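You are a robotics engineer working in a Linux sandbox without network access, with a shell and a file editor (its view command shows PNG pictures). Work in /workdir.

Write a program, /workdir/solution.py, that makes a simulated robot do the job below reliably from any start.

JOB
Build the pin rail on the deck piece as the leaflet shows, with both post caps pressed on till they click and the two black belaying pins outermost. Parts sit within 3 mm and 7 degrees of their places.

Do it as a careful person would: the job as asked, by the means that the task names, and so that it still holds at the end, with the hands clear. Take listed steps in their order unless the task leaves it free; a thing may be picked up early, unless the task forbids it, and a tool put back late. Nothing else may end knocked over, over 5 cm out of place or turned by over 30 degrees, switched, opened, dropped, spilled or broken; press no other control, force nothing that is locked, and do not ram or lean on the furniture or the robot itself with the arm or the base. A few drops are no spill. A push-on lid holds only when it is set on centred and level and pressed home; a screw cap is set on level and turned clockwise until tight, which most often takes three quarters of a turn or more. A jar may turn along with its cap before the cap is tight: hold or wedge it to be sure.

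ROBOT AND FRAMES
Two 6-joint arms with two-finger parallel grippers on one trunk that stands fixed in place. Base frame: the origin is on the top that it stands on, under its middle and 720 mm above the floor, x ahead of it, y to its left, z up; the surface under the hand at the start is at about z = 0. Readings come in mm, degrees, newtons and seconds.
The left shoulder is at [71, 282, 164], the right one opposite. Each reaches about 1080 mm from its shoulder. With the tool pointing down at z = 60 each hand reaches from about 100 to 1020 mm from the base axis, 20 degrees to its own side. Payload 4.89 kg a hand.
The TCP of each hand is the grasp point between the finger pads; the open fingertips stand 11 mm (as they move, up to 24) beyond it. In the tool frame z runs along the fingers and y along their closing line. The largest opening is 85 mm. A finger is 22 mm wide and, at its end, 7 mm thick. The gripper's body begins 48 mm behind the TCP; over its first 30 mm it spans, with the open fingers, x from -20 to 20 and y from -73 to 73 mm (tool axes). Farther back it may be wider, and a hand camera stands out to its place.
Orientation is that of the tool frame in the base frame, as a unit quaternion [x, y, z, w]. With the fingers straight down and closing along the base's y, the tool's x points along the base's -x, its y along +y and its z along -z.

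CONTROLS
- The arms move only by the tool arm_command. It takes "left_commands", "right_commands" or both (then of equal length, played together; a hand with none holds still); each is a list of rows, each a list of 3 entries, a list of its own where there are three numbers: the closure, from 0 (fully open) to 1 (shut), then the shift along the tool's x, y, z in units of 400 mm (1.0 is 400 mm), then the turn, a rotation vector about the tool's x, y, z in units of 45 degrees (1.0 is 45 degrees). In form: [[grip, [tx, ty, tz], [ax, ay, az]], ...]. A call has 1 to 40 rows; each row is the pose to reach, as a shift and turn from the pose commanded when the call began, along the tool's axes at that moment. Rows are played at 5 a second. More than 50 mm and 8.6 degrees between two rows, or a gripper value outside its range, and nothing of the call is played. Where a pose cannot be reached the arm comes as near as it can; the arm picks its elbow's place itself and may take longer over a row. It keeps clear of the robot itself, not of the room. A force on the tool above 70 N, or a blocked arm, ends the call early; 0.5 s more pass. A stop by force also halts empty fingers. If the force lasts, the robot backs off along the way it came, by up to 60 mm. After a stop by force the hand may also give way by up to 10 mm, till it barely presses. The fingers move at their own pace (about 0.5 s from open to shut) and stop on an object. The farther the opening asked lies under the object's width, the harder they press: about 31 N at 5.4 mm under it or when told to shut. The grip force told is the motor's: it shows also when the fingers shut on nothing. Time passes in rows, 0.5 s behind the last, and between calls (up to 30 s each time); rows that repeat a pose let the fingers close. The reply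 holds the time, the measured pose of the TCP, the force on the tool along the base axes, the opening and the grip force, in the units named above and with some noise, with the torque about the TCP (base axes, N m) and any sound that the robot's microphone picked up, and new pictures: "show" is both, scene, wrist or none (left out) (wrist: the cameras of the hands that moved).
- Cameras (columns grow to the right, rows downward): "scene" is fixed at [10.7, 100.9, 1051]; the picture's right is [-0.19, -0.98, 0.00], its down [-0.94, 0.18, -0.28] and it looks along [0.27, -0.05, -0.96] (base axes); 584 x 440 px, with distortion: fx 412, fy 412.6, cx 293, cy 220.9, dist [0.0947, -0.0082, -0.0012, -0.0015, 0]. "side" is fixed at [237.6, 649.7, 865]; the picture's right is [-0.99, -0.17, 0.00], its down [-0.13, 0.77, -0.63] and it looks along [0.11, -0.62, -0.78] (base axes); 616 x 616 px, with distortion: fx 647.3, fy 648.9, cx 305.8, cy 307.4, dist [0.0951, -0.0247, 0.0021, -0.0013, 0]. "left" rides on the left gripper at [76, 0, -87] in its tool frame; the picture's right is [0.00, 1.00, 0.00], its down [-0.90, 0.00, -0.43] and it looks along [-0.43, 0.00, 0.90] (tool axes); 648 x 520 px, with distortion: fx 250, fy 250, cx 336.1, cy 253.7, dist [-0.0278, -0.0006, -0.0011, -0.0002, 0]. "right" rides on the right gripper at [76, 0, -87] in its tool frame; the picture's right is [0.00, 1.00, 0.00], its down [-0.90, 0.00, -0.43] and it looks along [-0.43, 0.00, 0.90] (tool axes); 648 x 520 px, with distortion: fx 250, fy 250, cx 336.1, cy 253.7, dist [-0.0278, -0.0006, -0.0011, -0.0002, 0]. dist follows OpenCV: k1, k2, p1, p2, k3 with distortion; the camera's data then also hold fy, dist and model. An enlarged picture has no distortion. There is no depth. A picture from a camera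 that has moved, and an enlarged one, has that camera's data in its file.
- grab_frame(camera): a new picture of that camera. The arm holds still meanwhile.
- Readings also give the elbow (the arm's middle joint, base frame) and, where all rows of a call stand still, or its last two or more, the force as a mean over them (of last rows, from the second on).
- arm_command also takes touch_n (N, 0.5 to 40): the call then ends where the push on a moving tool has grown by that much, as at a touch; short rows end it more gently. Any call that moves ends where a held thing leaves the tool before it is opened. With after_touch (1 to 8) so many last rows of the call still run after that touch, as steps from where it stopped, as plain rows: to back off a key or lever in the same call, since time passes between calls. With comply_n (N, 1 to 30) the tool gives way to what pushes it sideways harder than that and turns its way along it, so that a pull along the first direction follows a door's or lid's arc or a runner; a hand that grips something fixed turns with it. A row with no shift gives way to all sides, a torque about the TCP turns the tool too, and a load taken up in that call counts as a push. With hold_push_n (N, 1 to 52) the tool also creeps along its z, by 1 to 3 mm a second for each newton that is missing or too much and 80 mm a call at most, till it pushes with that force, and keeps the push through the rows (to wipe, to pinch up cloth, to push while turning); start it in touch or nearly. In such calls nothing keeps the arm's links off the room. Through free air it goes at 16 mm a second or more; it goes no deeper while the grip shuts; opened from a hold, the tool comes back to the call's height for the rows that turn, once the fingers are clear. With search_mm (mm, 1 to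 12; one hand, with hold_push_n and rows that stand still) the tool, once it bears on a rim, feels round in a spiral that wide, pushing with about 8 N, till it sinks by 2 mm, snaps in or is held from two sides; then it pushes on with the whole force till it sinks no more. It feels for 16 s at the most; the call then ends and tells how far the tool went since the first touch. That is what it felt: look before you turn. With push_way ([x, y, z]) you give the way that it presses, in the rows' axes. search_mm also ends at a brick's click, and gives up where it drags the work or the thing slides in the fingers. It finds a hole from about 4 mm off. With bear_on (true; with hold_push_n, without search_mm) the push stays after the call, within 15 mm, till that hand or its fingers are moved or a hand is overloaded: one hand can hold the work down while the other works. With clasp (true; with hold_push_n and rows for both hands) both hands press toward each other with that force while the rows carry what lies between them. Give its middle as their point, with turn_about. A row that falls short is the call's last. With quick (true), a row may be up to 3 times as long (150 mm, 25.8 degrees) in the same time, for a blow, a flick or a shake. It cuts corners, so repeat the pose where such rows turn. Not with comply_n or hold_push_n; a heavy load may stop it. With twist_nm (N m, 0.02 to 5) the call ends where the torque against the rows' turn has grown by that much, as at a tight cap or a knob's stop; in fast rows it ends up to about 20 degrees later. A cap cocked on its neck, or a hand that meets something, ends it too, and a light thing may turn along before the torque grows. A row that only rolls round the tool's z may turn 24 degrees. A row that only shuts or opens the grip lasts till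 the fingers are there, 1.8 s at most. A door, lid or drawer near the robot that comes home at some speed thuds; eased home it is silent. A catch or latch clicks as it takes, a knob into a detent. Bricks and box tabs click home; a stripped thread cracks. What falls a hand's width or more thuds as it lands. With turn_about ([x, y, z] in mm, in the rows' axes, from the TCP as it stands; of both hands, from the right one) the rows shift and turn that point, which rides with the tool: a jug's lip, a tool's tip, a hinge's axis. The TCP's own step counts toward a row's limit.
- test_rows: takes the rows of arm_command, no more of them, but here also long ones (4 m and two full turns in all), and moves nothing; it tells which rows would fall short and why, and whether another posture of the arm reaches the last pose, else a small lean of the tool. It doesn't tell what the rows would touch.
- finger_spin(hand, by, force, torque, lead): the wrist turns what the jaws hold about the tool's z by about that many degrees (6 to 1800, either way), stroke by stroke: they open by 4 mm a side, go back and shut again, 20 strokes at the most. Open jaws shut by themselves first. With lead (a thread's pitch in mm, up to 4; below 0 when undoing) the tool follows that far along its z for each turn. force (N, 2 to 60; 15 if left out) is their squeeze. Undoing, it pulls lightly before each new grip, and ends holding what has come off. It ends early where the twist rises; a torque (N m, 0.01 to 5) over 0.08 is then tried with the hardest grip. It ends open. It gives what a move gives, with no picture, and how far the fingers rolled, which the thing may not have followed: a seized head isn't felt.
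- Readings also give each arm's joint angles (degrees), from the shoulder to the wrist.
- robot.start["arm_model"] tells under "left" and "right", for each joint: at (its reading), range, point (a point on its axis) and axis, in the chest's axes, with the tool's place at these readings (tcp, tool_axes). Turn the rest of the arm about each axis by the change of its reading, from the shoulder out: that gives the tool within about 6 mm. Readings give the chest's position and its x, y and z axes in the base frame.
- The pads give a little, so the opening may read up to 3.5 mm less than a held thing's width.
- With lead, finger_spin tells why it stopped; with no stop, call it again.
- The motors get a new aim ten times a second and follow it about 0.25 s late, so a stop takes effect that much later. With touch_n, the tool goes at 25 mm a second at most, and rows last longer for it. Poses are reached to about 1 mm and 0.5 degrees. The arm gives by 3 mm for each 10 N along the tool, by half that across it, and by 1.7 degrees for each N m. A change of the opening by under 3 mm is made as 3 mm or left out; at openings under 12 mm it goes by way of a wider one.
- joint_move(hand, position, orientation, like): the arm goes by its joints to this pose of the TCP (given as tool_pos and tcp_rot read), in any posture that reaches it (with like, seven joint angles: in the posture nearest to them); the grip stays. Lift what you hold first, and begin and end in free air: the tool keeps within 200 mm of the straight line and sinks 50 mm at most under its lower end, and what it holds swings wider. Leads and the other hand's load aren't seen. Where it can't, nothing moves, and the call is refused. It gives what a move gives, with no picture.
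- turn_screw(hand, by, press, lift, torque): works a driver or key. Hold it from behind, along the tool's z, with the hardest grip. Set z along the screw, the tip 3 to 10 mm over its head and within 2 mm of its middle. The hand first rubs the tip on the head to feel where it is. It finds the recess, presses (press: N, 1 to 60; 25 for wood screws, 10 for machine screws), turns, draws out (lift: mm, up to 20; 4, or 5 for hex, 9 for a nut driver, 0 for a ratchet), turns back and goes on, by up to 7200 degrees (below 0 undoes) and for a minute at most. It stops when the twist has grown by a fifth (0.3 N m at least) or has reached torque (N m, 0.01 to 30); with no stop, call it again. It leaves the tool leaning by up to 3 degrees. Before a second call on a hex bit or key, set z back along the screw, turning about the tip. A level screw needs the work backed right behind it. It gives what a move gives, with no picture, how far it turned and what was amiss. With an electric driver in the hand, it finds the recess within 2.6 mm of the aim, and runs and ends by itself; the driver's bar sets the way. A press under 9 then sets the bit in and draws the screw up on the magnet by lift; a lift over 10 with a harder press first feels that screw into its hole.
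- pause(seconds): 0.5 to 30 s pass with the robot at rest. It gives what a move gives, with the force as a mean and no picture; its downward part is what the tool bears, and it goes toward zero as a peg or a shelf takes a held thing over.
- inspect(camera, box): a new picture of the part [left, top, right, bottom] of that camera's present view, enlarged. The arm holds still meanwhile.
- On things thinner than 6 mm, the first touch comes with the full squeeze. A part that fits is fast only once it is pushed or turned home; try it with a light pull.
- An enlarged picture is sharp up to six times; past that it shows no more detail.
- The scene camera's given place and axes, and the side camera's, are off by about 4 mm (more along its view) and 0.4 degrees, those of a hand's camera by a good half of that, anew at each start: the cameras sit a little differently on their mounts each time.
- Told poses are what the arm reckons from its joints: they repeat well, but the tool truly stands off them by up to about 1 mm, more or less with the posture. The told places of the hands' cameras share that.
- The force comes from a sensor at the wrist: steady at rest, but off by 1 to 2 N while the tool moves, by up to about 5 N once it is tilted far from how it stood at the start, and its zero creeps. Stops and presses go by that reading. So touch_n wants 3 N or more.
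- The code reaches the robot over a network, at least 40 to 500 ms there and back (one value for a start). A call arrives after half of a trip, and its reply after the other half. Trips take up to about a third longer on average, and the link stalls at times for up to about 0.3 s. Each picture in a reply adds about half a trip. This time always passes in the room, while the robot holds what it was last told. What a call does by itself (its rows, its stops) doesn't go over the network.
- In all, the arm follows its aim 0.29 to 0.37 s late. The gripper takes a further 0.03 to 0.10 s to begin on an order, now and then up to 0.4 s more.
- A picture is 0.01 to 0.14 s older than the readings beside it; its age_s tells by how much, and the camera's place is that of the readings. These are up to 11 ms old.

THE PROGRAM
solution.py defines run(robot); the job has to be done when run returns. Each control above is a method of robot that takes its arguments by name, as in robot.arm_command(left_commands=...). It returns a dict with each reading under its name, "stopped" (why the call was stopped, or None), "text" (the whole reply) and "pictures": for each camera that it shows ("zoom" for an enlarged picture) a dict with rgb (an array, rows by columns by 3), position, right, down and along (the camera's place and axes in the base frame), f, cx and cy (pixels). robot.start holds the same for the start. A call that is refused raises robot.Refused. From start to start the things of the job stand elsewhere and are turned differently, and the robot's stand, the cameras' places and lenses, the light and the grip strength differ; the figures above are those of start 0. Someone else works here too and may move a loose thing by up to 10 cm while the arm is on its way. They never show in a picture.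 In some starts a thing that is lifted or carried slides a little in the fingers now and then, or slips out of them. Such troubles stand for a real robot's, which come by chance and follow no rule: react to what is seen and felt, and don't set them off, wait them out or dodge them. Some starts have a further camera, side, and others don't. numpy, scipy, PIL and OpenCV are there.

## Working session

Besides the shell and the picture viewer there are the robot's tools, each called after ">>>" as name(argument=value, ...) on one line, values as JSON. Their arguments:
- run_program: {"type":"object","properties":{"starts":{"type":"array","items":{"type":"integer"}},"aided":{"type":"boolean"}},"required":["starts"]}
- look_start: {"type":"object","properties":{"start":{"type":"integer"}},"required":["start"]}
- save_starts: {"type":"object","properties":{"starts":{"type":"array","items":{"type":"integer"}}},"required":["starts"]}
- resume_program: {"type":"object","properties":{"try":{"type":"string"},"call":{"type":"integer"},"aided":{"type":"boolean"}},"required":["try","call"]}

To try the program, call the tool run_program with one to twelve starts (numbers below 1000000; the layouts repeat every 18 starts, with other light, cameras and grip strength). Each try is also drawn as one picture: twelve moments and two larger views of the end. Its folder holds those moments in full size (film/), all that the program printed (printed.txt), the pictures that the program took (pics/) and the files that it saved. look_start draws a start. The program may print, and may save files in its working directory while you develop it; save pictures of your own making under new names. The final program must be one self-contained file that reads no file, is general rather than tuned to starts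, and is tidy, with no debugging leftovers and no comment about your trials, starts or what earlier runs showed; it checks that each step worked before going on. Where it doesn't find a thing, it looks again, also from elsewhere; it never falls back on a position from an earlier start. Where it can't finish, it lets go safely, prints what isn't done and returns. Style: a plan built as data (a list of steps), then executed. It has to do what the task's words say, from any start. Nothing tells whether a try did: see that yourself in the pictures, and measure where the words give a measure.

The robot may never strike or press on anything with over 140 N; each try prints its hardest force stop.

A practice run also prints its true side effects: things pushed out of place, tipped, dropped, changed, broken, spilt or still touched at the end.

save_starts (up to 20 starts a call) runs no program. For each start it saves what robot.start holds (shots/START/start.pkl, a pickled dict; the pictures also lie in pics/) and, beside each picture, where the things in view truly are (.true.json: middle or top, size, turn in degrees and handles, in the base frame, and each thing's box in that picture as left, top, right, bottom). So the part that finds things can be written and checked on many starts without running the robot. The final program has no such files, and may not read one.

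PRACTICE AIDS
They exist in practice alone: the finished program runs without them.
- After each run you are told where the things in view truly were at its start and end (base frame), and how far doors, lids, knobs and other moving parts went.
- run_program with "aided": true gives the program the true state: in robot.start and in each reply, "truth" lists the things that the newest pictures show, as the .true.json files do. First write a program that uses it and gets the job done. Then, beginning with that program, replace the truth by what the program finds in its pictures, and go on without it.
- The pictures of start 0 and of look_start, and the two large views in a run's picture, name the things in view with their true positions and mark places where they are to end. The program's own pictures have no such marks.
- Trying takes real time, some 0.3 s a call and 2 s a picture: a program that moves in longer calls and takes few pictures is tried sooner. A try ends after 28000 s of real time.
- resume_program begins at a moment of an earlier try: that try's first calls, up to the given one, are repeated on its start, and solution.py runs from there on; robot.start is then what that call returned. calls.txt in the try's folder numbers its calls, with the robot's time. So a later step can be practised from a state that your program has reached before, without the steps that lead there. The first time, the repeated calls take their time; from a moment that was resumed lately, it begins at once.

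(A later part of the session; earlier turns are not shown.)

```bash
cd /workdir && cat src/c_vision.py
```

```text
# ---------------------------------------------------------------- seeing

# A colour is a test on log(red / green), log(green / blue) and brightness beside the deck's.
COLOURS = {
    "blue": lambda u, v, light: u + 0.5 * v < -0.07,
    "grey": lambda u, v, light: (abs(u) < 0.08) & (abs(v - 0.04) < 0.08) & (light > 0.3),
    "tan": lambda u, v, light: (u > 0.07) & (u < 0.33) & (v > 0.2) & (v < 0.48) & (light > 0.35),
    "red": lambda u, v, light: (u > 0.45) & (u > 2.1 * v),
    "brown": lambda u, v, light: (u > 0.27) & (u > np.minimum(v + 0.03, 0.6 * v + 0.15))
                                 & (u < 2.5 * v),
    "brass": lambda u, v, light: v > np.clip(1.6 * u + 0.28, 0.25, np.maximum(0.62, 1.4 * u)),
    "yellow": lambda u, v, light: (v > np.clip(1.5 * u + 0.14, 0.44, 0.7)) & (v < 1) & (u > 0.03)
                                  & (u < 0.5),
    "black": lambda u, v, light: (light < 0.5) & (u > -0.1) & (u < 0.36)
                                 & (v < 0.5 * u + np.where(light < 0.2, 0.12, 0.015)),
    "finger": lambda u, v, light: (light < 0.7) & (abs(u - 0.06) < 0.14) & (v < 0.2),
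}
LOOKALIKE = {"red": "brown", "brown": "red", "brass": "yellow", "yellow": "brass"}
DECK_HUE = np.array([0.2, 0.31])
CELL = 4
FINE = (1.5, 1, 0.5, 0.5)
WIDE = (4, 3) + FINE
EDGE_BIAS = 0.25
FOUND = 0.55
SURE = 0.8

Blob = namedtuple("Blob", "likeness spot heading")
Find = namedtuple("Find", "merit sureness pose freedom")


class Freedom:
    """How far things that move as one may be off: shifts and turns in the axes of a frame."""

    def __init__(self, frame, *spread):
        self.frame, self.spread = frame, np.array(spread, float)


def hues(rgb):
    logs = np.log(rgb + 4.0)
    return logs[..., :2] - logs[..., 1:]


def camera_pose(picture):
    pose = shift(*picture["position"])
    axes = np.transpose([picture[key] for key in ("right", "down", "along")])
    pose[:3, :3] = Rotation.from_matrix(axes).as_matrix()
    return pose


def lens_matrix(picture):
    return np.array([[picture["f"], 0, picture["cx"] - 0.5],
                     [0, picture.get("fy", picture["f"]), picture["cy"] - 0.5], [0, 0, 1]])


class View:
    """A picture without distortion, its camera, and the bodies that may block its sight."""

    def __init__(self, picture, mount=np.eye(4), tan=None, blockers=()):
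        self.tan, self.blockers = tan, list(blockers)
        self.pose = camera_pose(picture) @ mount
        self.lens = lens_matrix(picture)
        rgb = np.float32(picture["rgb"])
        if picture.get("dist") is not None:
            rgb = cv2.undistort(rgb, self.lens, np.asarray(picture["dist"], float))
        self.rgb = cv2.GaussianBlur(rgb, (0, 0), 0.8)
        self.size = np.array(rgb.shape[1::-1])
        self.masks = {}

    @property
    def eye(self):
        return self.pose[:3, 3]

    def pixels(self, points):
        seen = (points - self.eye) @ self.pose[:3, :3] @ self.lens.T
        return seen[..., :2] / np.maximum(seen[..., 2:], 1.0)

    def grain(self, points):
        """The width of a pixel at each point."""
        return np.maximum((points - self.eye) @ self.pose[:3, 2], 1.0) / self.lens[0, 0]

    def sample(self, image, points):
        pixels = np.float32(self.pixels(points))
        return cv2.remap(image, pixels, None, cv2.INTER_LINEAR, borderMode=cv2.BORDER_REPLICATE)

    def shows(self, points, *bodies):
        """Which points lie in the picture with nothing but the given bodies before them."""
        pixels = self.pixels(points)
        shown = ((pixels > 4) & (pixels < self.size - 5)).all(1)
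        rays = unit(points - self.eye)
        for blocker in self.blockers:
            misses = norm(np.cross(rays, blocker.centre - self.eye), axis=1)
            near = shown & (misses < blocker.radius)
            if blocker not in bodies and near.any():
                shown[near] = ~blocker.hides(self.eye, points[near])
        return shown

    def read_tan(self, deck):
        """Takes this camera's brightness and colour cast from the deck."""
        points = carry(deck.pose, box(range(-24, 25, 4), range(-80, 81, 10), (0,)))
        points = points[self.shows(points)] if self.shows(points).any() else points
        self.tan, self.masks = np.median(self.sample(self.rgb, points[None])[0], 0) + 1e-3, {}
        return self.tan

    def mask(self, colour):
        if colour not in self.masks:
            u, v = (hues(self.rgb) - hues(self.tan) + DECK_HUE).transpose(2, 0, 1)
            self.masks[colour] = np.float32(COLOURS[colour](u, v, self.rgb[..., 1] / self.tan[1]))
        return self.masks[colour]

    def cells(self, point, normal):
        """Where the middles of the coarse picture's cells meet a plane."""
        columns, rows = (np.arange(count) * CELL + (CELL - 1) / 2 for count in self.size // CELL)
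        pixels = np.insert(np.stack(np.meshgrid(columns, rows), -1), 2, 1, -1)
        rays = pixels @ inv(self.lens).T @ self.pose[:3, :3].T
        depths = dot(point - self.eye, normal) / np.maximum(rays @ normal, 1e-3)
        return self.eye + rays * depths[..., None]

    def silhouette(self, solid, pose):
        canvas = np.zeros(self.size[::-1] // CELL, np.uint8)
        corners = carry(pose, solid.corners)
        if ((corners - self.eye) @ self.pose[:3, 2]).min() > 1:
            pixels = np.int32(np.clip((self.pixels(corners) + 0.5) / CELL - 0.5, -3e3, 3e3) * 16)
            for piece in np.split(pixels, solid.splits):
                cv2.fillConvexPoly(canvas, cv2.convexHull(piece), 1, cv2.LINE_8, 4)
        return canvas > 0

    def evidence(self, body, normal):
        """A coarse picture: 1 where it has a body's colour, -1 where not, 0 where it can't tell."""
        colour, cells = body.solids[0].colour, self.cells(body.centre, normal)
        whole = self.mask(colour)[:cells.shape[0] * CELL, :cells.shape[1] * CELL]
        votes = 2 * cv2.resize(whole, cells.shape[1::-1], interpolation=cv2.INTER_AREA) - 1
        coloured = [other for other in self.blockers if other.solids[0].colour]
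        for other in coloured:
            for solid in other.solids:
                if other is not body and solid.colour in (colour, LOOKALIKE.get(colour, colour)):
                    taken = cv2.dilate(np.uint8(self.silhouette(solid, other.pose)), None)
                    votes[(taken > 0) & (votes > 0)] = 0
        for chosen, bodies in ((votes > 0, coloured), (votes < 0, [body])):
            votes[chosen] *= self.shows(cells[chosen], *bodies)
        return votes


def find_edges(view, body, solid, reach):
    """Outline points of a solid, the way out at each, and how far out the picture has its edge.

    The distance is NaN where the picture shows no edge within reach.
    """
    points, out, rim = solid.outline(carry(inv(body.pose), view.eye))
    points, out = carry(body.pose, points), out @ body.pose[:3, :3].T
    keep = view.shows(points + 0.5 * out, body) & ~(rim & (reach > max(FINE)))
    others = [other for other in body.solids if other is not solid]
    if others and keep.any():
        keep[keep] = ~Body(others, body.pose).hides(view.eye, (points + 0.3 * out)[keep])
    points, out, rim = points[keep], out[keep], rim[keep]
    if len(points) == 0:
        return points, out, np.zeros(0)
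    grain = view.grain(points)
    count = int(np.clip(reach / np.median(grain), 3, 30)) + 3
    ticks = np.arange(-count, count + 1)
    pitch = np.maximum(grain, reach / 30)
    across = points[:, None] + (pitch[:, None] * ticks)[..., None] * out[:, None]
    rgb = view.sample(view.rgb, across)
    member = view.sample(view.mask(solid.colour), across)
    slope = norm(np.gradient(rgb, axis=1), axis=2)
    strength = slope / (rgb.mean(2) + 25)
    before, after = np.roll(slope, 1, 1), np.roll(slope, -1, 1)
    inside = (np.roll(member, 2, 1) + np.roll(member, 3, 1)) / 2
    outside = (np.roll(member, -2, 1) + np.roll(member, -3, 1)) / 2 * ~rim[:, None]
    merit = (np.minimum(strength, 0.12) * (0.15 + inside) * (1.3 - outside)
             * np.exp(-(ticks / count) ** 2) * (abs(ticks) <= count - 3)
             * ((slope >= before) & (slope > after) & (strength > 0.04)))
    best = np.arange(len(points)), merit.argmax(1)
    peak = (after - before)[best] / (2 * (2 * slope - before - after)[best] + 1e-9)
    return points, out, np.where(merit[best] > 0, (ticks[best[1]] + peak) * pitch, np.nan)


def levers(frame, points, out):
    """How far each point moves along its direction for a step in a frame."""
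    moments = np.radians(np.cross(points - frame[:3, 3], out))
    return np.hstack([out @ frame[:3, :3], moments @ frame[:3, :3]])


def fit(sights, free, reaches=WIDE):
    """Moves bodies and cameras until the outlines lie on the edges in the pictures.

    Sights are (view, body) pairs; free gives the freedom of each body or view that may move.
    In each sight the body may also look a little thicker or thinner than it is.
    Returns the share of the visible outline that then lies on an edge.
    """
    starts = {thing: thing.pose for thing in free}
    slots = {freedom: len(sights) + 6 * k + np.arange(6)
             for k, freedom in enumerate(dict.fromkeys(free.values()))}
    spreads = np.concatenate([[EDGE_BIAS] * len(sights)] + [freedom.spread for freedom in slots])
    state = np.zeros(len(spreads))
    for reach in reaches:
        rows, gaps, grains = [], [], []
        for k, (view, body) in enumerate(sights):
            for solid in (solid for solid in body.solids if solid.colour):
                points, out, gap = find_edges(view, body, solid, reach)
                row = np.zeros((len(points), len(state)))
                row[:, k] = 1
                for thing, sign in ((body, 1), (view, -1)):
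                    if thing in free:
                        row[:, slots[free[thing]]] = sign * levers(free[thing].frame, points, out)
                rows.append(row)
                gaps.append(gap)
                grains.append(view.grain(points))
        rows, gaps = np.vstack(rows), np.concatenate(gaps)
        noise = np.hypot(0.12, 0.5 * np.concatenate(grains))
        found, gaps = np.isfinite(gaps), np.nan_to_num(gaps)
        step = np.zeros(len(state))
        for slack in (1, 0.5, 0.25, 0.1, 0.1):
            misses = (gaps - rows @ step) / np.maximum(noise, slack * reach)
            weighted = rows.T * found / (1 + misses ** 2) / (2 * noise) ** 2
            step = np.linalg.solve(weighted @ rows + np.diag(spreads ** -2),
                                   weighted @ gaps - state / spreads ** 2)
        state[len(sights):] += step[len(sights):]
        for thing, start in starts.items():
            thing.pose = nudged(start, free[thing].frame, state[slots[free[thing]]])
    return (found & (abs(gaps - rows @ step) < 2.5 * noise)).sum() / max(len(gaps), 15)


def filled(views, body):
    """The share of what should be seen of a body that has its colour."""
    solid = body.solids[0]
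    points = carry(body.pose, solid.points * (0.7, 0.7, 1))
    samples = np.concatenate([view.sample(view.mask(solid.colour), points[None])[0]
                              [view.shows(points, body)] for view in views])
    return samples.sum() / max(len(samples), 15)


def match(views, body, freedom, reaches=WIDE):
    """Fits a body to the pictures and tells how well they bear it out, from 0 to 1."""
    poses = [view.pose for view in views]
    play = dict.fromkeys(views[1:], Freedom(shift(*body.centre), 0.3, 0.3, 0.3, 0.1, 0.1, 0.1))
    share = fit([(view, body) for view in views], {body: freedom, **play}, reaches)
    share *= min(1, filled(views, body) / 0.5)
    for view, pose in zip(views, poses):
        view.pose = pose
    return share


class Search:
    """A search for a body in pictures, from guesses that may be far off."""

    def __init__(self, views, body, is_possible=lambda body: True):
        self.views, self.body, self.is_possible = views, body, is_possible
        self.best = Find(0, 0, body.pose, None)
        self.evidence = {view: view.evidence(body, view.pose[:3, 2]) for view in views}

    def overlap(self, pose):
        """How well the body's silhouettes at a pose cover its colour."""
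        return sum(votes[view.silhouette(self.body.solids[0], pose)].sum()
                   for view, votes in self.evidence.items())

    def improve(self, pose, freedom):
        """A pose nearby at which the silhouettes cover the colour better."""
        def loss(step):
            moved = nudged(pose, freedom.frame, step * freedom.spread)
            return 0.001 * step @ step - self.overlap(moved) / area

        area = sum(view.silhouette(self.body.solids[0], pose).sum() for view in self.views) + 1
        best = np.zeros(6)
        for size in (1.0, -0.5):
            options = {"initial_simplex": best + size * np.eye(7, 6, -1), "maxfev": 150}
            best = minimize(loss, best, method="Nelder-Mead", options=options).x
        return nudged(pose, freedom.frame, best * freedom.spread)

    def try_out(self, pose, freedom, trust=1.0):
        for reaches in (FINE, WIDE):
            self.body.pose = pose
            sureness = match(self.views, self.body, freedom, reaches)
            merit = trust * sureness ** 2 * self.overlap(self.body.pose)
            if merit > self.best.merit and self.is_possible(self.body):
                self.best = Find(merit, sureness, self.body.pose, freedom)

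    def conclude(self, tries=30):
        """Looks round a doubtful find for a better; leaves the body there, and tells how sure."""
        dice = np.random.default_rng(0)
        for _ in range(tries):
            _, sureness, pose, freedom = self.best
            if not 0.25 < sureness < SURE:
                break
            steps = dice.normal(0, 2.5 * freedom.spread, (10, 6))
            self.try_out(max((nudged(pose, freedom.frame, step) for step in steps),
                             key=self.overlap), freedom)
        self.body.pose = self.best.pose
        return self.best.sureness


def track(views, body, freedom, guesses=()):
    """Finds a body where it is thought to be, or near one of the other poses guessed."""
    search, start = Search(views, body), body.pose
    search.try_out(start, freedom, 1.15)
    for guess in sorted([start, *guesses], key=search.overlap)[-3:]:
        search.try_out(search.improve(guess, freedom), freedom)
    return search.conclude()


def find_held(views, part, hand):
    """Finds a part that may have slid or turned between the fingers of a hand."""
    pinch = hand @ shift(z=12)
    low, high = (inv(part.pose) @ pinch)[2, 3] - part.ends[::-1, 2]
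    across = np.cross(hand[:3, 1], part.pose[:3, 2])
    guesses = [nudged(shift(*aside * across) @ part.pose @ shift(z=along), pinch,
                      (0, 0, 0, 0, tilt, 0))
               for aside, along, tilt in box(range(-18, 19, 6), np.arange(low - 12, high + 12, 6),
                                             range(-60, 61, 15))]
    return track(views, part, Freedom(pinch, 2, 0.5, 2, 1, 3, 1), guesses)


def resting(part, heading):
    """Poses about its middle in which a part may stand, or lie more or less along a heading."""
    ways = [(yaw, 0, 0) for yaw in range(0, 360, 45)]
    ways += product((0, 180), (-35, -15, 15, 35), (0,))
    ways += product((0, 180), (0,), part.radius * np.array([-0.6, -0.3, 0.3, 0.6]))
    lying = [turn(z=heading + yaw) @ turn(y=90 + pitch) @ shift(z=along)
             for yaw, pitch, along in ways]
    return [pose @ shift(*-part.middle) for pose in [np.eye(4)] + lying]


def may_rest(part):
    """Whether a part is neither on its head nor sunk into the bench."""
    return angle(part.pose[:3, 2], UP) < 135 and part.extent[:, 2].min() > -6


def blobs(view, kind, height=20):
    """Patches of colour that may be a part of this kind at about this height."""
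    part = Body(kind.solids, kind=kind)
    part.pose = shift(z=height - part.middle[2])
    votes, cells = view.evidence(part, -UP), view.cells(part.centre, -UP)
    count, labels = cv2.connectedComponents(cv2.dilate(np.uint8(votes > 0), None))
    side = np.ptp(part.corners, axis=0)[1:].prod()
    for label in range(1, count):
        patch = (labels == label) & (votes > 0)
        spot, size = cells[patch].mean(0), patch.sum()
        if size > 2 and 0.12 < size * (CELL * view.grain(spot)) ** 2 / side < 3:
            x, y = np.linalg.eigh(np.cov(cells[patch][:, :2].T))[1][:, 1]
            heading = np.degrees(np.arctan2(y, x))
            best = max(votes[view.silhouette(kind.solids[0], shift(*spot) @ pose)].sum()
                       for pose in resting(part, heading))
            yield Blob(best / size, spot, heading)


def locate(views, kind, near):
    """The part of this kind that two pictures show near a point, or None."""
    part = Body(kind.solids, kind=kind)
    part.pose = shift(*near - part.middle)
    search, guesses = Search(views, part, may_rest), []
    for view in views:
        found = sorted(blobs(view, kind, near[2]),
                       key=lambda blob: norm(blob.spot - near) - 50 * blob.likeness)
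        for blob, height in product(found[:2], range(5, 130, 8)):
            spot = view.eye + (blob.spot - view.eye) * (height - view.eye[2]) / (near - view.eye)[2]
            guesses.append([shift(*spot) @ pose for pose in resting(part, blob.heading)])
    if not guesses:
        return None
    upright, *lying = (max(poses, key=search.overlap) for poses in zip(*guesses))
    for guess, lean in [(upright, 1)] + [(pose, 8) for pose in sorted(lying, key=search.overlap)[-4:]]:
        frame = guess @ shift(*part.middle)
        rough = search.improve(guess, Freedom(frame, 4, 4, 3 + part.radius / 10, lean, lean, 1))
        for spin in (0,) if kind.spins is ROUND else range(0, kind.spins[1], 15):
            frame = rough @ shift(*part.middle)
            search.try_out(rough @ turn(z=spin), Freedom(frame, 3, 3, 3, lean / 2, lean / 2, 6))
    return part if search.conclude() > FOUND else None


def find_board(view):
    """The board's pose: a blue field with the tan deck on it, as seen from above."""
    grid = box(range(-100, 900, 5), range(-600, 600, 5), (BOARD_TOP,)).reshape(200, -1, 3)
    redness = hues(view.sample(view.rgb, grid))[..., 0]
    redness = np.clip(redness - np.median(redness[20:140, 30:-30]), -0.12, 0.12)
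    patch = box(range(-290, 291, 5), range(-290, 291, 5), (0,)).reshape(117, 117, 3)
    results = []
    for yaw in range(-90, 90, 3):
        x, y = abs(carry(turn(z=-yaw), patch)[..., :2]).transpose(2, 0, 1)
        template = np.float32(3.0 * ((x < 35) & (y < 125)) - ((x < 125) & (y < 260)))
        _, score, _, (column, row) = cv2.minMaxLoc(cv2.filter2D(redness, -1, template))
        results.append((score, shift(*grid[row, column]) @ turn(z=yaw)))
    return max(results, key=lambda result: result[0])[1]


def find_leaflet(view, board):
    """The leaflet's pose: where a sheet of its size is brighter than what lies round it."""
    ends = np.roll(SHEET, -1, 0)
    rim = np.concatenate(np.linspace(SHEET, ends, 18)[1:-1])
    inward = np.tile(unit(np.roll(ends - SHEET, -1, 0)), (16, 1)) * 4
    tones = np.log(view.rgb.sum(2) + 30)
    spots = box(range(180, 420, 4), range(-240, 241, 4), (0,)) + (*board.pose[:2, 3], 0)
    results = []
    for yaw in np.arange(-21, 22, 1.5):
        inner, outer = (view.sample(tones, spots[:, None] + carry(turn(z=yaw), rim + side * inward))
                        for side in (1, -1))
        scores = np.clip(inner - outer, -0.03, 0.12).mean(1)
        results.append((scores.max(), shift(*spots[scores.argmax()]) @ turn(z=yaw)))
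    return max(results, key=lambda result: result[0])
```

```bash
cd /workdir && cat src/d_arm.py src/e_bench.py
```

```text
# ---------------------------------------------------------------- the arms

LEVELS = (160, 220, 285, 110, 70)


class Trouble(Exception):
    """A move or a check did not go as planned."""


class NoWay(Trouble):
    """A move can't be made from here; nothing has gone wrong yet."""


def stride(start, goal):
    """The length of a move, with a turn counted as the shift that takes as long."""
    return max(np.divide(apart(start, goal), (1, 0.15)))


def line(start, goal, pace=40.0):
    """The poses of the rows that lead straight to a goal, at most pace mm apart."""
    count = int(stride(start, goal) / pace) + 1
    return [between(start, goal, (k + 1) / count) for k in range(count)]


def lean_of(pose):
    return angle(pose[:3, 2], -UP)


def lean_cost(lean):
    return lean / 15 + (lean / 45) ** 2


def hand_fits(pose, gap, margin, things):
    plates, rest = (Body([solid], pose) for solid in gripper(gap))
    return not any(body.meets(thing, margin + more)
                   for body, more in ((plates, 0), (rest, 1.5)) for thing in things)


class Linkage:
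    """Where an arm's links are for a pose of its tool."""

    def __init__(self, start, name, pose):
        model = start["arm_model"][name]
        chest = shift(*start["chest position"])
        chest[:3, :3] = np.transpose(start["chest axes"])
        self.pivots = carry(chest, model["point"])
        self.axes = unit(np.array(model["axis"])) @ chest[:3, :3].T
        self.limits = 0.98 * np.transpose(model["range"])
        self.first_joints, self.first_pose = np.array(model["at"]), pose

    def forward(self, joints):
        """The tool's pose, and a point and the axis of each joint."""
        pose, pivots, axes = np.eye(4), [], []
        for pivot, axis, change in zip(self.pivots, self.axes, joints - self.first_joints):
            pivots.append(carry(pose, pivot))
            axes.append(pose[:3, :3] @ axis)
            pose = pose @ shift(*pivot) @ turn(*axis * change) @ shift(*-pivot)
        return pose @ self.first_pose, np.array(pivots), np.array(axes)

    def solve(self, pose):
        """The joint angles that reach a pose with the elbow up, or None."""
        joints = self.first_joints.copy()
        for _ in range(30):
            tool, pivots, axes = self.forward(joints)
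            error = np.r_[(pose[:3, 3] - tool[:3, 3]) / 8, turn_of(pose @ inv(tool))]
            if norm(error) < 0.01:
                joints[6] = (joints[6] + 180) % 360 - 180
                inside = (joints >= self.limits[0]) & (joints <= self.limits[1])
                return joints if inside.all() and joints[3] > 20 and 25 < joints[5] < 155 else None
            rates = np.hstack([np.radians(np.cross(axes, tool[:3, 3] - pivots)) / 8, axes])
            step = rates @ np.linalg.solve(rates.T @ rates + 1e-3 * np.eye(6), error)
            joints += step * min(1, 25 / abs(step[:6]).max())
        return None

    def bones(self, joints):
        """The corners of the line along the links, from the foot to the flange."""
        tool, pivots, _ = self.forward(joints)
        across = unit(pivots[1] - pivots[0])
        elbow = pivots[3] + across * dot(pivots[1] - pivots[3], across)
        return np.array([pivots[0] * (1, 1, 0), *pivots[:2], elbow, *pivots[3:],
                         carry(tool, (0, 0, -190))])

    def balls(self, joints):
        """The middles of balls that cover the links, eight to each bone."""
        bones = self.bones(joints)
        return np.concatenate(np.linspace(bones[:-1], bones[1:], 8, axis=1))

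    def bodies(self, joints, pose, gap):
        """The links and the hand as things that are in the way."""
        bones = self.bones(joints)
        ball = np.vstack([circle(40, z, 6) for z in (-40, 40)] + [circle(58, 0, 6)])
        links = Solid([swept(ball, pair) for pair in zip(bones, bones[1:])], None, 500)
        return [Body([links]), Body(gripper(gap), pose)]

    def fits(self, pose, gap, margin, things):
        """Whether the hand and the links keep clear of things, and of the arm's own foot."""
        joints = self.solve(pose) if hand_fits(pose, gap, margin, things) else None
        if joints is None:
            return False
        balls = self.balls(joints)
        pairs = [(Body(gripper(gap), pose), balls[:16])] + [(thing, balls[8:]) for thing in things]
        return all(body.distance(near, LINK_RADIUS).min() >= LINK_RADIUS for body, near in pairs)

    def sweep(self, start, goal, pace):
        """The poses of the rows that turn the joints evenly from one pose to another, if any."""
        ends = self.solve(start), self.solve(goal)
        if ends[0] is None or ends[1] is None:
            return []
        poses = [self.forward(joints)[0] for joints in np.linspace(*ends, 9)]
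        count = int(8 * max(map(stride, poses, poses[1:])) / pace) + 2
        return [self.forward(joints)[0] for joints in np.linspace(*ends, count)]

    def strain(self, pose):
        """How awkward a pose is: leant, turned, too near or far, or on the other arm's side."""
        foot = self.pivots[0, :2]
        return (lean_cost(lean_of(pose)) + angle(pose[:3, 1], DOWN[:3, 1]) / 120
                + abs(norm(pose[:2, 3] - foot) - 520) / 300
                + max(0, -np.sign(foot[1]) * pose[1, 3] - 60) / 100)


class Passage:
    """The free ways among things for a hand with a gap, and with a load at a pose in it."""

    def __init__(self, linkage, things, gap, load=None):
        self.linkage, self.things, self.gap, self.load = linkage, things, gap, load
        self.corners = np.vstack([Body(gripper(0)).corners] + ([load.extent] if load else []))
        self.levels, self.pace = (sorted(LEVELS), 20) if load else (LEVELS, 40)

    def allows(self, poses, margin):
        for pose in poses:
            if not self.linkage.fits(pose, self.gap, margin, self.things):
                return False
            if self.load:
                load = self.load.at(pose @ self.load.pose)
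                balls = self.linkage.balls(self.linkage.solve(pose))
                if (load.distance(balls, LINK_RADIUS).min() < LINK_RADIUS
                        or any(load.meets(thing, margin) for thing in self.things)):
                    return False
        return True

    def climbs(self, pose):
        """The ways up to each level: straight, or first back along the tool or off the trunk."""
        bends = [pose @ shift(z=-back) for back in (0, 40, 80)] + [shift(x=60) @ pose]
        for level in self.levels:
            for bend in bends:
                top = raised(bend, max(0, level - carry(bend, self.corners)[:, 2].min()))
                poses = line(pose, bend, 0.75 * self.pace) + line(bend, top, 0.75 * self.pace)
                if self.allows([each for each in poses if stride(pose, each) > 5], -1):
                    yield poses
                    break

    def routes(self, start, goal):
        """The ways that go up, across and down; a load goes as low as it can, and slowly."""
        ups, downs = list(self.climbs(start)), list(self.climbs(goal))
        pairs = [(ups[min(k, len(ups) - 1)], downs[min(k, len(downs) - 1)])
                 for k in range(max(len(ups), len(downs))) if ups and downs]
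        x, y = (start + goal)[:2, 3] / 2
        detours = [[], [shift(x, y, 320) @ DOWN], [shift(380, y / 2, 360) @ DOWN]]
        for margin, detour, (up, down) in product((10, 3), detours, pairs):
            stops = [up[-1], *detour, down[-1]]
            legs = [self.linkage.sweep(*ends, self.pace) for ends in zip(stops, stops[1:])]
            if all(legs) and self.allows(sum(legs, [])[1:-1], margin):
                yield up + sum(legs, []) + down[::-1]


class Arm:
    """An arm with its hand and its camera, and what it holds."""

    def __init__(self, robot, name):
        self.robot, self.name = robot, name
        self.read(robot.start)
        self.linkage = Linkage(robot.start, name, self.pose)
        self.aim, self.opening = self.pose, OPEN
        self.load = self.hold = None
        self.clicks = 0
        self.frame = robot.start["pictures"][name]
        self.camera = inv(self.pose) @ camera_pose(self.frame)
        self.mount, self.tan = np.eye(4), None

    def call(self, control, **arguments):
        try:
            return control(**arguments)
        except self.robot.Refused as refusal:
            raise Trouble(f"the robot refused: {refusal}") from refusal

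    def read(self, reply):
        self.pose = shift(*reply[f"{self.name}_tool_pos"])
        self.pose[:3, :3] = Rotation.from_quat(reply[f"{self.name}_tcp_rot"]).as_matrix()
        self.gap = reply[f"{self.name}_finger_gap"]
        self.joints = np.array(reply[f"{self.name}_joint angles"])

    def bodies(self):
        return self.linkage.bodies(self.joints, self.pose, max(round(self.gap) - 2, 0))

    def rows(self, poses):
        """The command for poses; its turns run on past a half turn."""
        rows, turned = [], np.zeros(3)
        for step in (inv(self.aim) @ pose for pose in poses):
            ways = turn_of(step) - np.outer((0, 360), unit(turn_of(step)))
            turned = ways[norm(ways - turned, axis=1).argmin()]
            rows.append([1 - self.opening / OPEN, (step[:3, 3] / 400).tolist(),
                         (turned / 45).tolist()])
        return {f"{self.name}_commands": rows}

    # Finding ways

    def can_follow(self, poses):
        """Whether the robot says that it can take the tool through poses."""
        some = poses[::-(len(poses) // 30 + 1)][::-1]
        return "fall short" not in self.call(self.robot.test_rows, **self.rows(some))["text"]

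    def reaches(self, *poses):
        """Whether the robot says that it can come down on these poses in turn."""
        start, goal = (raised(pose, max(0, 220 - pose[2, 3])) for pose in (self.pose, poses[0]))
        way = self.linkage.sweep(start, goal, 150)
        return bool(way) and self.can_follow(way + list(poses))

    def passage(self, things):
        if self.load:
            return Passage(self.linkage, things, round(self.gap), self.load.at(self.hold))
        return Passage(self.linkage, things, self.opening)

    # Moving

    def reckon_aim(self, poses, touched):
        """Works out the pose that the robot now aims at, since the next rows count from it."""
        aims = poses[-1:]
        if touched:
            aims = [aim for ends in zip([self.aim] + poses, poses) for aim in line(*ends, 0.5)]
        aim = min(aims, key=lambda aim: norm((aim - self.pose)[:3, 3]))
        self.aim = between(aim, self.pose, 0.4 if max(apart(aim, self.pose)) < 1.5 else 1)

    def play(self, poses, **options):
        """Moves through poses and tells if it touched; without options it has to arrive."""
        length = 40 if options else 26
        for first in range(0, len(poses), length):
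            piece = poses[first:first + length]
            reply = self.call(self.robot.arm_command, **self.rows(piece), **options)
            touched = bool(options and reply["stopped"])
            self.read(reply)
            self.reckon_aim(piece, touched)
            self.clicks += "snap" in str(reply.get("heard"))
            if self.load:
                self.load.pose = self.pose @ self.hold
                if self.gap < 2.5 or "left the" in (reply["stopped"] or ""):
                    raise Trouble(f"the {self.load.kind.name} slipped out of the fingers")
            if touched:
                return True
            if not options and (reply["stopped"] or apart(self.pose, piece[-1])[0] > 25):
                raise Trouble(f"the {self.name} arm did not arrive ({reply['stopped']})")
        return False

    def move(self, goal, pace=40.0, **options):
        return self.play(line(self.aim, goal, pace) + [goal], **options)

    def go(self, goal, things):
        """Moves to a goal by a way that is free of things and of the robot itself."""
        routes = self.passage(things).routes(self.aim, goal)
        route = next(filter(self.can_follow, islice(routes, 8)), None)
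        if route is None:
            raise NoWay(f"the {self.name} hand finds no free way")
        self.play(route + [goal])

    def settle(self, goal, points):
        """Moves until points that ride with the hand are within 0.4 mm of their goals."""
        points = carry(inv(self.pose), points)
        for _ in range(3):
            self.play(line(self.aim, raised(goal, 3), 10) + [goal] * 2)
            if abs(carry(self.pose, points) - carry(goal, points))[:, :2].max() < 0.4:
                return

    def grip(self, opening):
        self.opening = opening
        self.play([self.aim] * 3)

    def picture(self, points):
        """An enlarged picture that takes in these points."""
        seen = carry(inv(self.pose @ self.camera @ self.mount), points)
        rays = np.clip(seen / np.maximum(seen[:, 2:], 1), (-2, -2, 1), (2, 2, 1))
        pixels = cv2.projectPoints(rays, np.zeros(3), np.zeros(3), lens_matrix(self.frame),
                                   np.asarray(self.frame.get("dist", np.zeros(5)), float))[0][:, 0]
        size = np.array(self.frame["rgb"].shape[1::-1])
        low, high = np.clip([pixels.min(0), pixels.max(0)], 0, size)
        half = size * np.clip(((high - low) / size).max(), 1 / 6, 0.9) / 2
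        middle = np.clip((low + high) / 2, half, size - half)
        window = np.r_[middle - half, middle + half].astype(int).tolist()
        picture = self.call(self.robot.inspect, camera=self.name, box=window)["pictures"]["zoom"]
        self.pose = camera_pose(picture) @ inv(self.camera)
        return picture


# ---------------------------------------------------------------- the bench

# Ways to look at a spot: the tilt of the sight, its angle to the tool, and its least length.
SIGHTS = ((16, 8, 260), (32, 8, 260), (55, 8, 320), (55, 28, 320))
# Rounds of looks for missing parts, as spots from the board's middle.
SEARCH = 2 * [[(-10, -140), (-10, 140)]] + [[(60, 400), (-170, 170), (-170, -170), (60, -400)]]


def cheapest_first(options):
    return [option[1:] for option in sorted(options, key=lambda option: option[0])]


def middle_of(points):
    return (points.min(0) + points.max(0)) / 2


class Bench:
    """What is known of the things on the bench, and how the hands get about among them."""

    def __init__(self, robot):
        self.robot = robot
        self.arms = [Arm(robot, "right"), Arm(robot, "left")]
        self.board, self.deck, self.leaflet = Body(BOARD), Body(DECK), Body(LEAFLET)
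        self.fixtures = [self.board, self.deck, self.leaflet, Body(TRUNK)]
        self.kit, self.room, self.parts, self.hints, self.looks = [], [], [], [], []
        self.waiting = {}

    # Getting about

    def obstacles(self, arm, part=None, as_they_stand=False):
        """All that an arm must keep clear of; plans count on the other arm waiting aside."""
        things = self.room + self.fixtures + self.parts
        for other in self.arms:
            if other is not arm:
                things += other.bodies() if as_they_stand or other.load else self.waiting[other]
        return [thing for thing in things if thing is not part]

    def waiting_place(self, arm):
        x = min(self.leaflet.pose[0, 3] - 20, 540)
        return shift(x, 470 if arm.name == "left" else -325, 370) @ DOWN

    def park(self, arm):
        if apart(arm.pose, self.waiting_place(arm))[0] > 15:
            arm.go(self.waiting_place(arm), self.obstacles(arm, arm.load, as_they_stand=True))

    def take_turn(self, arm):
        """One arm moves at a time, while the other waits aside or holds its load still."""
        for other in self.arms:
            if other is not arm and not other.load:
                self.park(other)
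        return arm

    def travel(self, arm, goal, opening):
        self.arm = self.take_turn(arm)
        arm.opening = opening
        arm.go(goal, self.obstacles(arm, arm.load, as_they_stand=True))

    def effort(self, arm, pose):
        return arm.linkage.strain(pose) + 0.6 * (arm is not self.arm)

    # Looking

    def look(self, arm, points):
        picture = arm.picture(points)
        hands = [body for each in self.arms for body in each.bodies()]
        view = View(picture, arm.mount, arm.tan, self.fixtures + self.parts + hands)
        self.looks.append((middle_of(points), view.eye))
        return view

    def staleness(self, spot, eye):
        """How much a sight is like earlier ones of the same spot, above all the last."""
        eyes = [other for seen, other in self.looks[::-1] if norm(seen - spot) < 60]
        return sum((1.5 if age else 8) * max(0, 1 - angle(other - spot, eye - spot) / 50)
                   for age, other in enumerate(eyes))

    def vantages(self, points, arms, part):
        """Arms and their poses for a fresh view of points, or of a part there, the best first."""
        spot = middle_of(points)
        radius = norm(points - spot, axis=1).max()
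        probes = part.points[::25] if part else spot + np.vstack([circle(8, 5, 8), circle(25, 5, 8)])
        blockers = self.fixtures + [other for other in self.parts if other is not part]
        blockers += [body for arm in self.arms if arm.load for body in arm.bodies()]
        options = []
        for (tilt, gaze, length), bearing in product(SIGHTS, range(0, 360, 30)):
            sight = carry(turn(z=bearing) @ turn(y=-tilt), -UP)
            eye = spot - max(length, 1.9 * radius) * sight
            hidden = np.any([blocker.hides(eye, probes) for blocker in blockers], 0)
            cost = 8 * hidden.mean() + self.staleness(spot, eye)
            for arm, yaw in product(arms, range(0, 360, 45)):
                pose = turn(z=yaw) @ DOWN
                pose = swing(carry(pose @ turn(y=-gaze), UP), sight) @ pose
                pose = shift(*eye - carry(pose, arm.camera[:3, 3])) @ pose
                options.append((cost + self.effort(arm, pose), arm, pose, eye))
        things = {arm: self.obstacles(arm) for arm in arms}
        for arm, pose, eye in cheapest_first(options):
            if arm.linkage.fits(pose, OPEN, 12, things[arm]):
                balls, ray = arm.linkage.balls(arm.linkage.solve(pose)), np.linspace(eye, spot, 12)
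                if norm(balls[:, None] - ray, axis=2).min() > LINK_RADIUS + 15:
                    yield arm, pose

    def face(self, points, arms, part=None):
        """Takes one of these arms to where its camera sees points, and returns it."""
        for arm, pose in islice(self.vantages(points, arms, part), 30):
            if self.take_turn(arm).reaches(pose):
                with suppress(NoWay):
                    self.travel(arm, pose, OPEN)
                    return arm
        raise NoWay("no hand can look there")

    def view_of(self, points, part=None):
        free = [arm for arm in self.arms if not arm.load]
        return self.look(self.face(points, free, part), points)

    # Finding the fixtures

    def find_fixtures(self, picture):
        """Finds the board, the deck and the leaflet roughly, in a fixed camera's picture."""
        view, both = View(picture), [self.board, self.deck]
        rough, results = find_board(view), []
        for yaw in (0, 180):
            self.board.pose = rough @ turn(z=yaw)
            self.deck.pose = self.board.pose @ DECK_ON_BOARD
            view.read_tan(self.deck)
            free = dict.fromkeys(both, Freedom(rough, 10, 10, 0.1, 0.1, 0.1, 3))
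            sureness = fit([(view, body) for body in both], free, (15, 10, 5, 2))
            results.append((sureness, self.board.pose))
        sureness, self.board.pose = max(results, key=lambda result: result[0])
        self.deck.pose = self.board.pose @ DECK_ON_BOARD
        contrast, self.leaflet.pose = find_leaflet(view, self.board)
        return sureness > 0.65 and contrast > 0.07

    def calibrate(self, arm):
        """Finds the deck, and from it and the open fingers how a camera sits on its hand."""
        for _ in range(4):
            points = carry(self.deck.pose, box((-70, 70), (-145, 145), (0,)))
            self.face(points, [arm])
            arm.grip(OPEN)
            far = self.look(arm, swept(points, square(20, 0)))
            near = self.look(arm, carry(arm.pose, box((-18, 18), (-52, 52), (-24, 18))))
            near.tan, near.blockers = far.read_tan(self.deck), []
            fingers = Body(pads(arm.gap), arm.pose)
            together = [self.board, self.deck, self.leaflet]
            free = dict.fromkeys(together, Freedom(self.deck.pose, 15, 15, 0.01, 0.001, 0.001, 2))
            fit([(far, self.deck)], free, (25, 15, 8, 4))
            free.update(dict.fromkeys((far, near), Freedom(near.pose, 3, 3, 3, 0.25, 0.25, 0.25)))
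            if fit([(far, self.deck), (near, fingers)], free, (6,) + WIDE) > 0.75:
                arm.mount, arm.tan = inv(arm.pose @ arm.camera) @ near.pose, far.tan
                self.looks.clear()
                return
        raise Trouble(f"the {arm.name} camera does not make out the deck and its own fingers")

    def begin(self, kit):
        """Finds the fixtures, drawing the hands back if they are in the way, and the parts."""
        reach = np.vstack([arm.linkage.balls(arm.joints) for arm in self.arms])
        cameras = [name for name in ("scene", "side") if name in self.robot.start["pictures"]]
        for attempt, camera in enumerate(cameras * 3):
            if self.find_fixtures(self.robot.grab_frame(camera=camera)["pictures"][camera]):
                break
            for arm, y in zip(self.arms, (-310, 400)):
                arm.move(raised(arm.pose, 370 - arm.pose[2, 3]))
                arm.move(shift(460 - 10 * attempt, y, 370) @ DOWN)
        else:
            raise Trouble("the board and the leaflet are not to be seen")
        self.kit = kit
        self.room = room(max(self.leaflet.extent[:, 0].max(), reach[:, 0].max() + 75),
                         min(RIGHT_WALL, reach[:, 1].min() - LINK_RADIUS - 10))
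        for arm in self.arms:
            place = self.waiting_place(arm)
            self.waiting[arm] = arm.linkage.bodies(arm.linkage.solve(place), place, OPEN)
        for arm in self.arms:
            self.calibrate(arm)
        self.survey()

    # Finding the parts

    def holders(self, kind):
        return [holder.at(self.board.pose @ holder.pose) for holder in kind.holders]

    def is_astray(self, part):
        return all(apart(part.pose, holder.pose)[0] > 5 for holder in self.holders(part.kind))

    def missing(self):
        """The kinds of which fewer parts are known than the kit has."""
        kinds = {kind.name: kind for kind in self.kit}.values()
        return [kind for kind in kinds if sum(part.kind is kind for part in self.parts)
                < sum(each is kind for each in self.kit)]

    def rest(self, part):
        """Corrects a small error in a loose part's height, so that it lies on what is under it."""
        lifts = np.arange(-4, 6, 0.25)
        supports = [self.room[0], self.board, self.deck]
        free = [not any(part.at(raised(part.pose, lift)).meets(support, 0) for support in supports)
                for lift in lifts]
        if free[-1] and not free[0]:
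            part.pose = raised(part.pose, lifts[free.index(True)])

    def add(self, part, views):
        """Takes note of a part unless it is one that is known already, and tells if it did."""
        if not part or any(norm(part.centre - other.centre) < 8 for other in self.parts):
            return False
        self.rest(part)
        self.parts.append(part)
        for view in views:
            view.blockers.append(part)
        return True

    def forget(self, part):
        """Marks a part as one that has to be found again."""
        self.parts.remove(part)
        self.hints.append((part.kind, np.minimum(part.centre, (np.inf, np.inf, 30))))

    def check_holders(self, views):
        for view, kind in product(views, self.missing()):
            for holder in self.holders(kind):
                part = Body(kind.solids, holder.pose, kind)
                freedom = Freedom(part.pose, 1.5, 1.5, 0.3, 0.5, 0.5, 0.5)
                if filled([view], part) > 0.5 and match([view], part, freedom, FINE) > 0.7:
                    self.add(part, views)

    def examine(self, kind, spot):
        """Looks at a spot from two sides; returns the part of this kind that is there, or None."""
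        points = spot + circle(1.15 * Body(kind.solids).radius + 45, 0)
        with suppress(NoWay):
            first = self.view_of(points)
            if any(blobs(first, kind, spot[2])):
                return locate([first, self.view_of(points)], kind, spot)
        return None

    def search(self, spots):
        """Looks round these spots, and more closely at all that may be a missing part."""
        views = []
        for spot in spots:
            with suppress(NoWay):
                views.append(self.view_of(spot + circle(200, 0)))
        self.check_holders(views)
        for kind in self.missing():
            misses = []
            while any(each is kind for each in self.missing()) and len(misses) < 3:
                fresh = [blob for view in views for blob in blobs(view, kind)
                         if blob.likeness > -0.5 and blob.spot[0] > 0 and abs(blob.spot[1]) < 560
                         and all(norm(blob.spot - miss) > 30 for miss in misses)]
                if not fresh:
                    break
                spot = max(fresh, key=lambda blob: blob.likeness).spot
                if not self.add(self.examine(kind, spot), views):
                    misses.append(spot)

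    def survey(self):
        """Looks for the missing parts: where they were last seen, then in ever wider rounds."""
        rounds = [[spot] for _, spot in self.hints]
        rounds += [[self.board.pose[:3, 3] + (x, y, 0) for x, y in spots] for spots in SEARCH]
        self.hints.clear()
        for spots in rounds:
            if self.missing():
                self.search(spots)
```

```bash
cd /workdir && cat src/f_planner.py
```

```text
# ---------------------------------------------------------------- choosing a move

HOVER = 20
LIFT = 45
LET_GO = 7
MOST_LEAN = 70
LEANS = range(-165, 180, 15)
# Where the fingertips' middle may be instead of right on a part: to the side, and how deep.
LIGHT_HOLDS = ((0, 3.5), (4, 7), (6, 5), (7.5, 3.5), (1.5, 3), (-1.5, 3), (-6, 3.5), (8, 2.5),
               (0, 2))

# grip: the tool's pose on the part     opening: the gap before     back: the way in and out
Grasp = namedtuple("Grasp", "arm part grip opening back")


def span(part, grip):
    """A part's width between the fingers."""
    return round(np.ptp(part.corners @ grip[:3, 1]))


def upward(pose):
    """The direction that leads up in the plane of a tool's finger plates."""
    return unit(UP - pose[2, 1] * pose[:3, 1])


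def grips(part, way, height):
    """The tool's poses on a part for one direction and height, the firmest first."""
    kind, downhill = part.kind, -np.sign((part.pose @ way)[2, 0])
    holds = [(0, kind.depth), (0, kind.depth / 2 + 1), *LIGHT_HOLDS]
    if kind is RAIL:
        holds += [(0, 1), (0, -1)]
    tip = fingertip(span(part, way))
    return [shift(z=height) @ way @ shift(-across * downhill, 0, depth - tip)
            for across, depth in holds]


class Seat:
    """Where a kind of part fits into a base, and how high over that it first touches."""

    most_tip = 0

    def __init__(self, kind, base, place, entry, most_lean=MOST_LEAN):
        self.kind, self.base, self.place = kind, base, place
        self.entry, self.most_lean = entry, most_lean
        self.twists = [turn(x=flip) @ turn(z=spin) for flip in kind.flips for spin in kind.spins]

    @property
    def pose(self):
        return self.base.pose @ self.place

    @property
    def part(self):
        return Body(self.kind.solids, self.pose, self.kind)

    def framing(self, part):
        """Points round a part and round the mouth of the seat, for a picture to take in."""
        mouth = self.pose[:3, 3] + circle(38 if self.kind is POST else 28, self.entry)
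        return np.vstack([mouth, swept(part.extent, box((-8, 8), (-8, 8), (0, 10)))])

    def ways(self):
        """The directions from which fingers may shut on the part, with heights and costs."""
        return [(turn(z=spin) @ turn(y=180 + lean), self.kind.grips, 0)
                for spin, lean in product(self.kind.spins, LEANS)]

    def least_lean(self, way):
        return max(0, min(lean_of(self.pose @ twist @ way) for twist in self.twists) - self.most_tip)

    def poses(self, grip):
        """The poses in which a part held by a grip may be let go here, each with its cost."""
        return [(self.pose @ twist, 0) for twist in self.twists
                if lean_of(self.pose @ twist @ grip) < self.most_lean + self.most_tip]


class Place(Seat):
    """A place in the open, into which a part falls when it is put down a little tipped."""

    def __init__(self, kind, base, place, most_tip):
        super().__init__(kind, base, place, entry=20)
        self.most_tip = most_tip

    def ways(self):
        low, high = self.part.ends[:, 2]
        heights = sorted(np.linspace(low + 7, high - 7, round((high - low) ** 0.5 / 1.7)),
                         key=lambda height: abs(height - self.kind.grips[0]))
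        spins = [turn(z=spin) for spin in range(0, 360, 15)]
        across = [(spin @ turn(x=skew) @ turn(y=180 + lean), heights, abs(skew) / 6)
                  for spin, skew, lean in product(spins, (0, 25, -25), LEANS)]
        by_the_ends = [(spin @ turn(x=side), [(low + high) / 2], 2)
                       for spin, side in product(spins, (90, -90)) if high - low < OPEN - 20]
        return across + by_the_ends

    def poses(self, grip):
        part, results = self.part, []
        for (pose, _), share in product(super().poses(grip), (0, 1 / 3, 2 / 3, 1)):
            hand = pose @ grip
            tip = unit(np.cross(hand[:3, 2], -UP)) * share * min(self.most_tip, lean_of(hand))
            tipped = nudged(pose, shift(*part.centre), (0, 0, 0, *tip))
            fall = BOARD_TOP - carry(tipped, part.corners)[:, 2].min()
            if lean_of(tipped @ grip) < self.most_lean and fall < 30:
                results.append((raised(tipped, fall), fall / 3))
        return results


class Planner:
    """Chooses how to take hold of parts, with regard to where they are to go."""

    def __init__(self, bench):
        self.bench = bench
        self.tried = []

    def setbacks(self, pose):
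        """How often the hand has already tried much the same pose."""
        return sum(distance < 40 and degrees < 20
                   for distance, degrees in (apart(pose, other) for other in self.tried))

    # Where a part may go on its way

    def places(self, part, upright=False):
        """Places on the board where a part can lie or stand, the most open and handy first."""
        bench = self.bench
        things = [thing for thing in bench.fixtures + bench.parts if thing not in (part, bench.board)]
        things += bench.holders(POST) + bench.holders(WOODEN_PIN)
        attitude = (np.eye(4) if upright else turn(y=90)) @ shift(*-part.middle)
        attitude = raised(attitude, -carry(attitude, part.corners)[:, 2].min())
        options = []
        for x, y, yaw in product((-85, -45, 0, 80), range(-220, 221, 55),
                                 (0,) if upright else range(0, 360, 45)):
            pose = shift(x, y) @ turn(z=yaw) @ attitude
            axis = carry(pose, np.linspace(*part.ends, 13))
            probes = carry(bench.board.pose, swept(axis, [(0, 0, 0), (0, 0, 80)]))
            space = min(thing.distance(probes, 70).min() for thing in things)
            if space > 25 and (abs(axis[:, :2]) < (115, 250)).all():
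                hand = placed(DOWN, carry(bench.board.pose, (x, y, 0)))
                cost = min(arm.linkage.strain(hand) for arm in bench.arms) - space / 25
                options.append((cost, Place(part.kind, bench.board, pose, 21 if upright else 45)))
        return [place for place, in cheapest_first(options)]

    def stands(self, part):
        """Where a part can be stood upright, to be taken again from above."""
        if part.kind is CAP:
            return self.places(part, upright=True)[:6]
        seats = [Seat(part.kind, holder, np.eye(4), holder.ends[1, 2])
                 for holder in self.bench.holders(part.kind)]
        others = [other for other in self.bench.parts if other is not part]
        return [seat for seat in seats if not any(seat.part.meets(other, 3) for other in others)]

    def handy_places(self, part, seat):
        """Places from which a part that lies there can be seated or stood upright."""
        def is_handy(place):
            pose, part.pose = part.pose, place.pose
            found = any(self.grasps([part], [seat])) or any(self.grasps([part], self.stands(part)))
            part.pose = pose
            return found

        return list(islice(filter(is_handy, self.places(part)[:40]), 12))

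    # How it may be held

    def endings(self, arm, part, grip, goals):
        """Goals and a held part's poses there that leave room for the hand, the easiest first."""
        things, width = self.bench.obstacles(arm, part), span(part, grip)
        options = []
        for goal in goals:
            for pose, cost in goal.poses(grip):
                turning = apart(arm.pose, pose @ grip)[1] if arm.load else 0
                options.append((cost + arm.linkage.strain(pose @ grip) + turning / 200, goal, pose))
        for goal, pose in cheapest_first(options)[:40]:
            if all(arm.linkage.fits(raised(pose @ grip, height), width + more, 0.5, things)
                   for height, more in ((0, LET_GO), (0, 0), (goal.entry + HOVER, LET_GO))):
                yield goal, pose

    def reachable_endings(self, arm, part, grip, goals):
        for goal, pose in islice(self.endings(arm, part, grip, goals), 6):
            hand = pose @ grip
            if self.bench.take_turn(arm).reaches(raised(hand, goal.entry + HOVER), hand):
                yield goal, pose

    def grasp_by(self, arm, part, grip):
        """The grasp with which a hand can come to a grip and shut there, or None."""
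        things, pose, width = self.bench.obstacles(arm, part), part.pose @ grip, span(part, grip)
        if (not arm.linkage.fits(pose, width, 0.7, things)
                or Body(gripper(width + 4), pose).meets(part, 1)):
            return None
        for back, more in product((upward(pose), -pose[:3, 2]), (20, 12, 7)):
            lifted = part.at(shift(*LIFT * back) @ part.pose)
            if (all(arm.linkage.fits(shift(*far * back) @ pose, width + more, 0.7, things)
                    for far in (0, 15, 35, 60))
                    and not any(lifted.meets(thing, 0) for thing in things)):
                return Grasp(arm, part, grip, width + more, back)
        return None

    def options(self, part, goal):
        """The arms and grips worth trying, each with its cost and the group that it is in."""
        for number, (way, heights, cost) in enumerate(goal.ways()):
            pose = part.pose @ way
            if (lean_of(pose) > MOST_LEAN or abs(pose[2, 1]) > 0.75
                    or (lean := goal.least_lean(way)) > goal.most_lean - 3):
                continue
            for (rank, height), arm in product(enumerate(heights), self.bench.arms):
                pose = part.pose @ shift(z=height) @ way
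                total = (cost + lean_cost(lean) + self.bench.effort(arm, pose) + 0.3 * rank
                         + 2 * self.setbacks(pose))
                for lightness, grip in enumerate(grips(part, way, height)):
                    yield total + 0.25 * lightness, (arm, part, number, rank), grip

    def grasps(self, parts, goals):
        """Grasps that fit and that serve one of these like goals, the easiest first."""
        options = [option for part in parts if goals for option in self.options(part, goals[0])]
        served = set()
        for group, grip in cheapest_first(options):
            grasp = group not in served and self.grasp_by(*group[:2], grip)
            if grasp and any(self.endings(*grasp[:3], goals)):
                served.add(group)
                yield grasp

    def stages(self, parts, seat):
        """Parts with goals for them: the seat itself, then stands, then handier places."""
        yield parts, [seat]
        for part in parts:
            yield [part], self.stands(part)
        for part in parts:
            yield [part], self.handy_places(part, seat)

    def goal_for(self, grasp, goals):
        """A goal to which the arm can take a part by a grasp, all the way, or None."""
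        arm, part, grip, opening, back = grasp
        things = self.bench.obstacles(arm, part)
        before, after = (shift(*far * back) @ part.pose @ grip for far in (60, LIFT))
        empty = Passage(arm.linkage, things, opening)
        loaded = Passage(arm.linkage, things, span(part, grip), part.at(inv(grip)))
        if (self.bench.take_turn(arm).reaches(before, part.pose @ grip)
                and any(empty.routes(arm.aim, before))):
            for goal, pose in self.reachable_endings(arm, part, grip, goals):
                if any(loaded.routes(after, raised(pose @ grip, goal.entry + HOVER))):
                    return goal
        return None

    def next_move(self, parts, seat):
        """A grasp and a goal that bring a part nearer to a seat, or None; strays go first."""
        strays = [part for part in parts if self.bench.is_astray(part)]
        for group in (strays, [part for part in parts if part not in strays]):
            for some, goals in self.stages(group, seat):
                for grasp in islice(self.grasps(some, goals), 40):
                    if goal := self.goal_for(grasp, goals):
                        return grasp, goal
        return None
```

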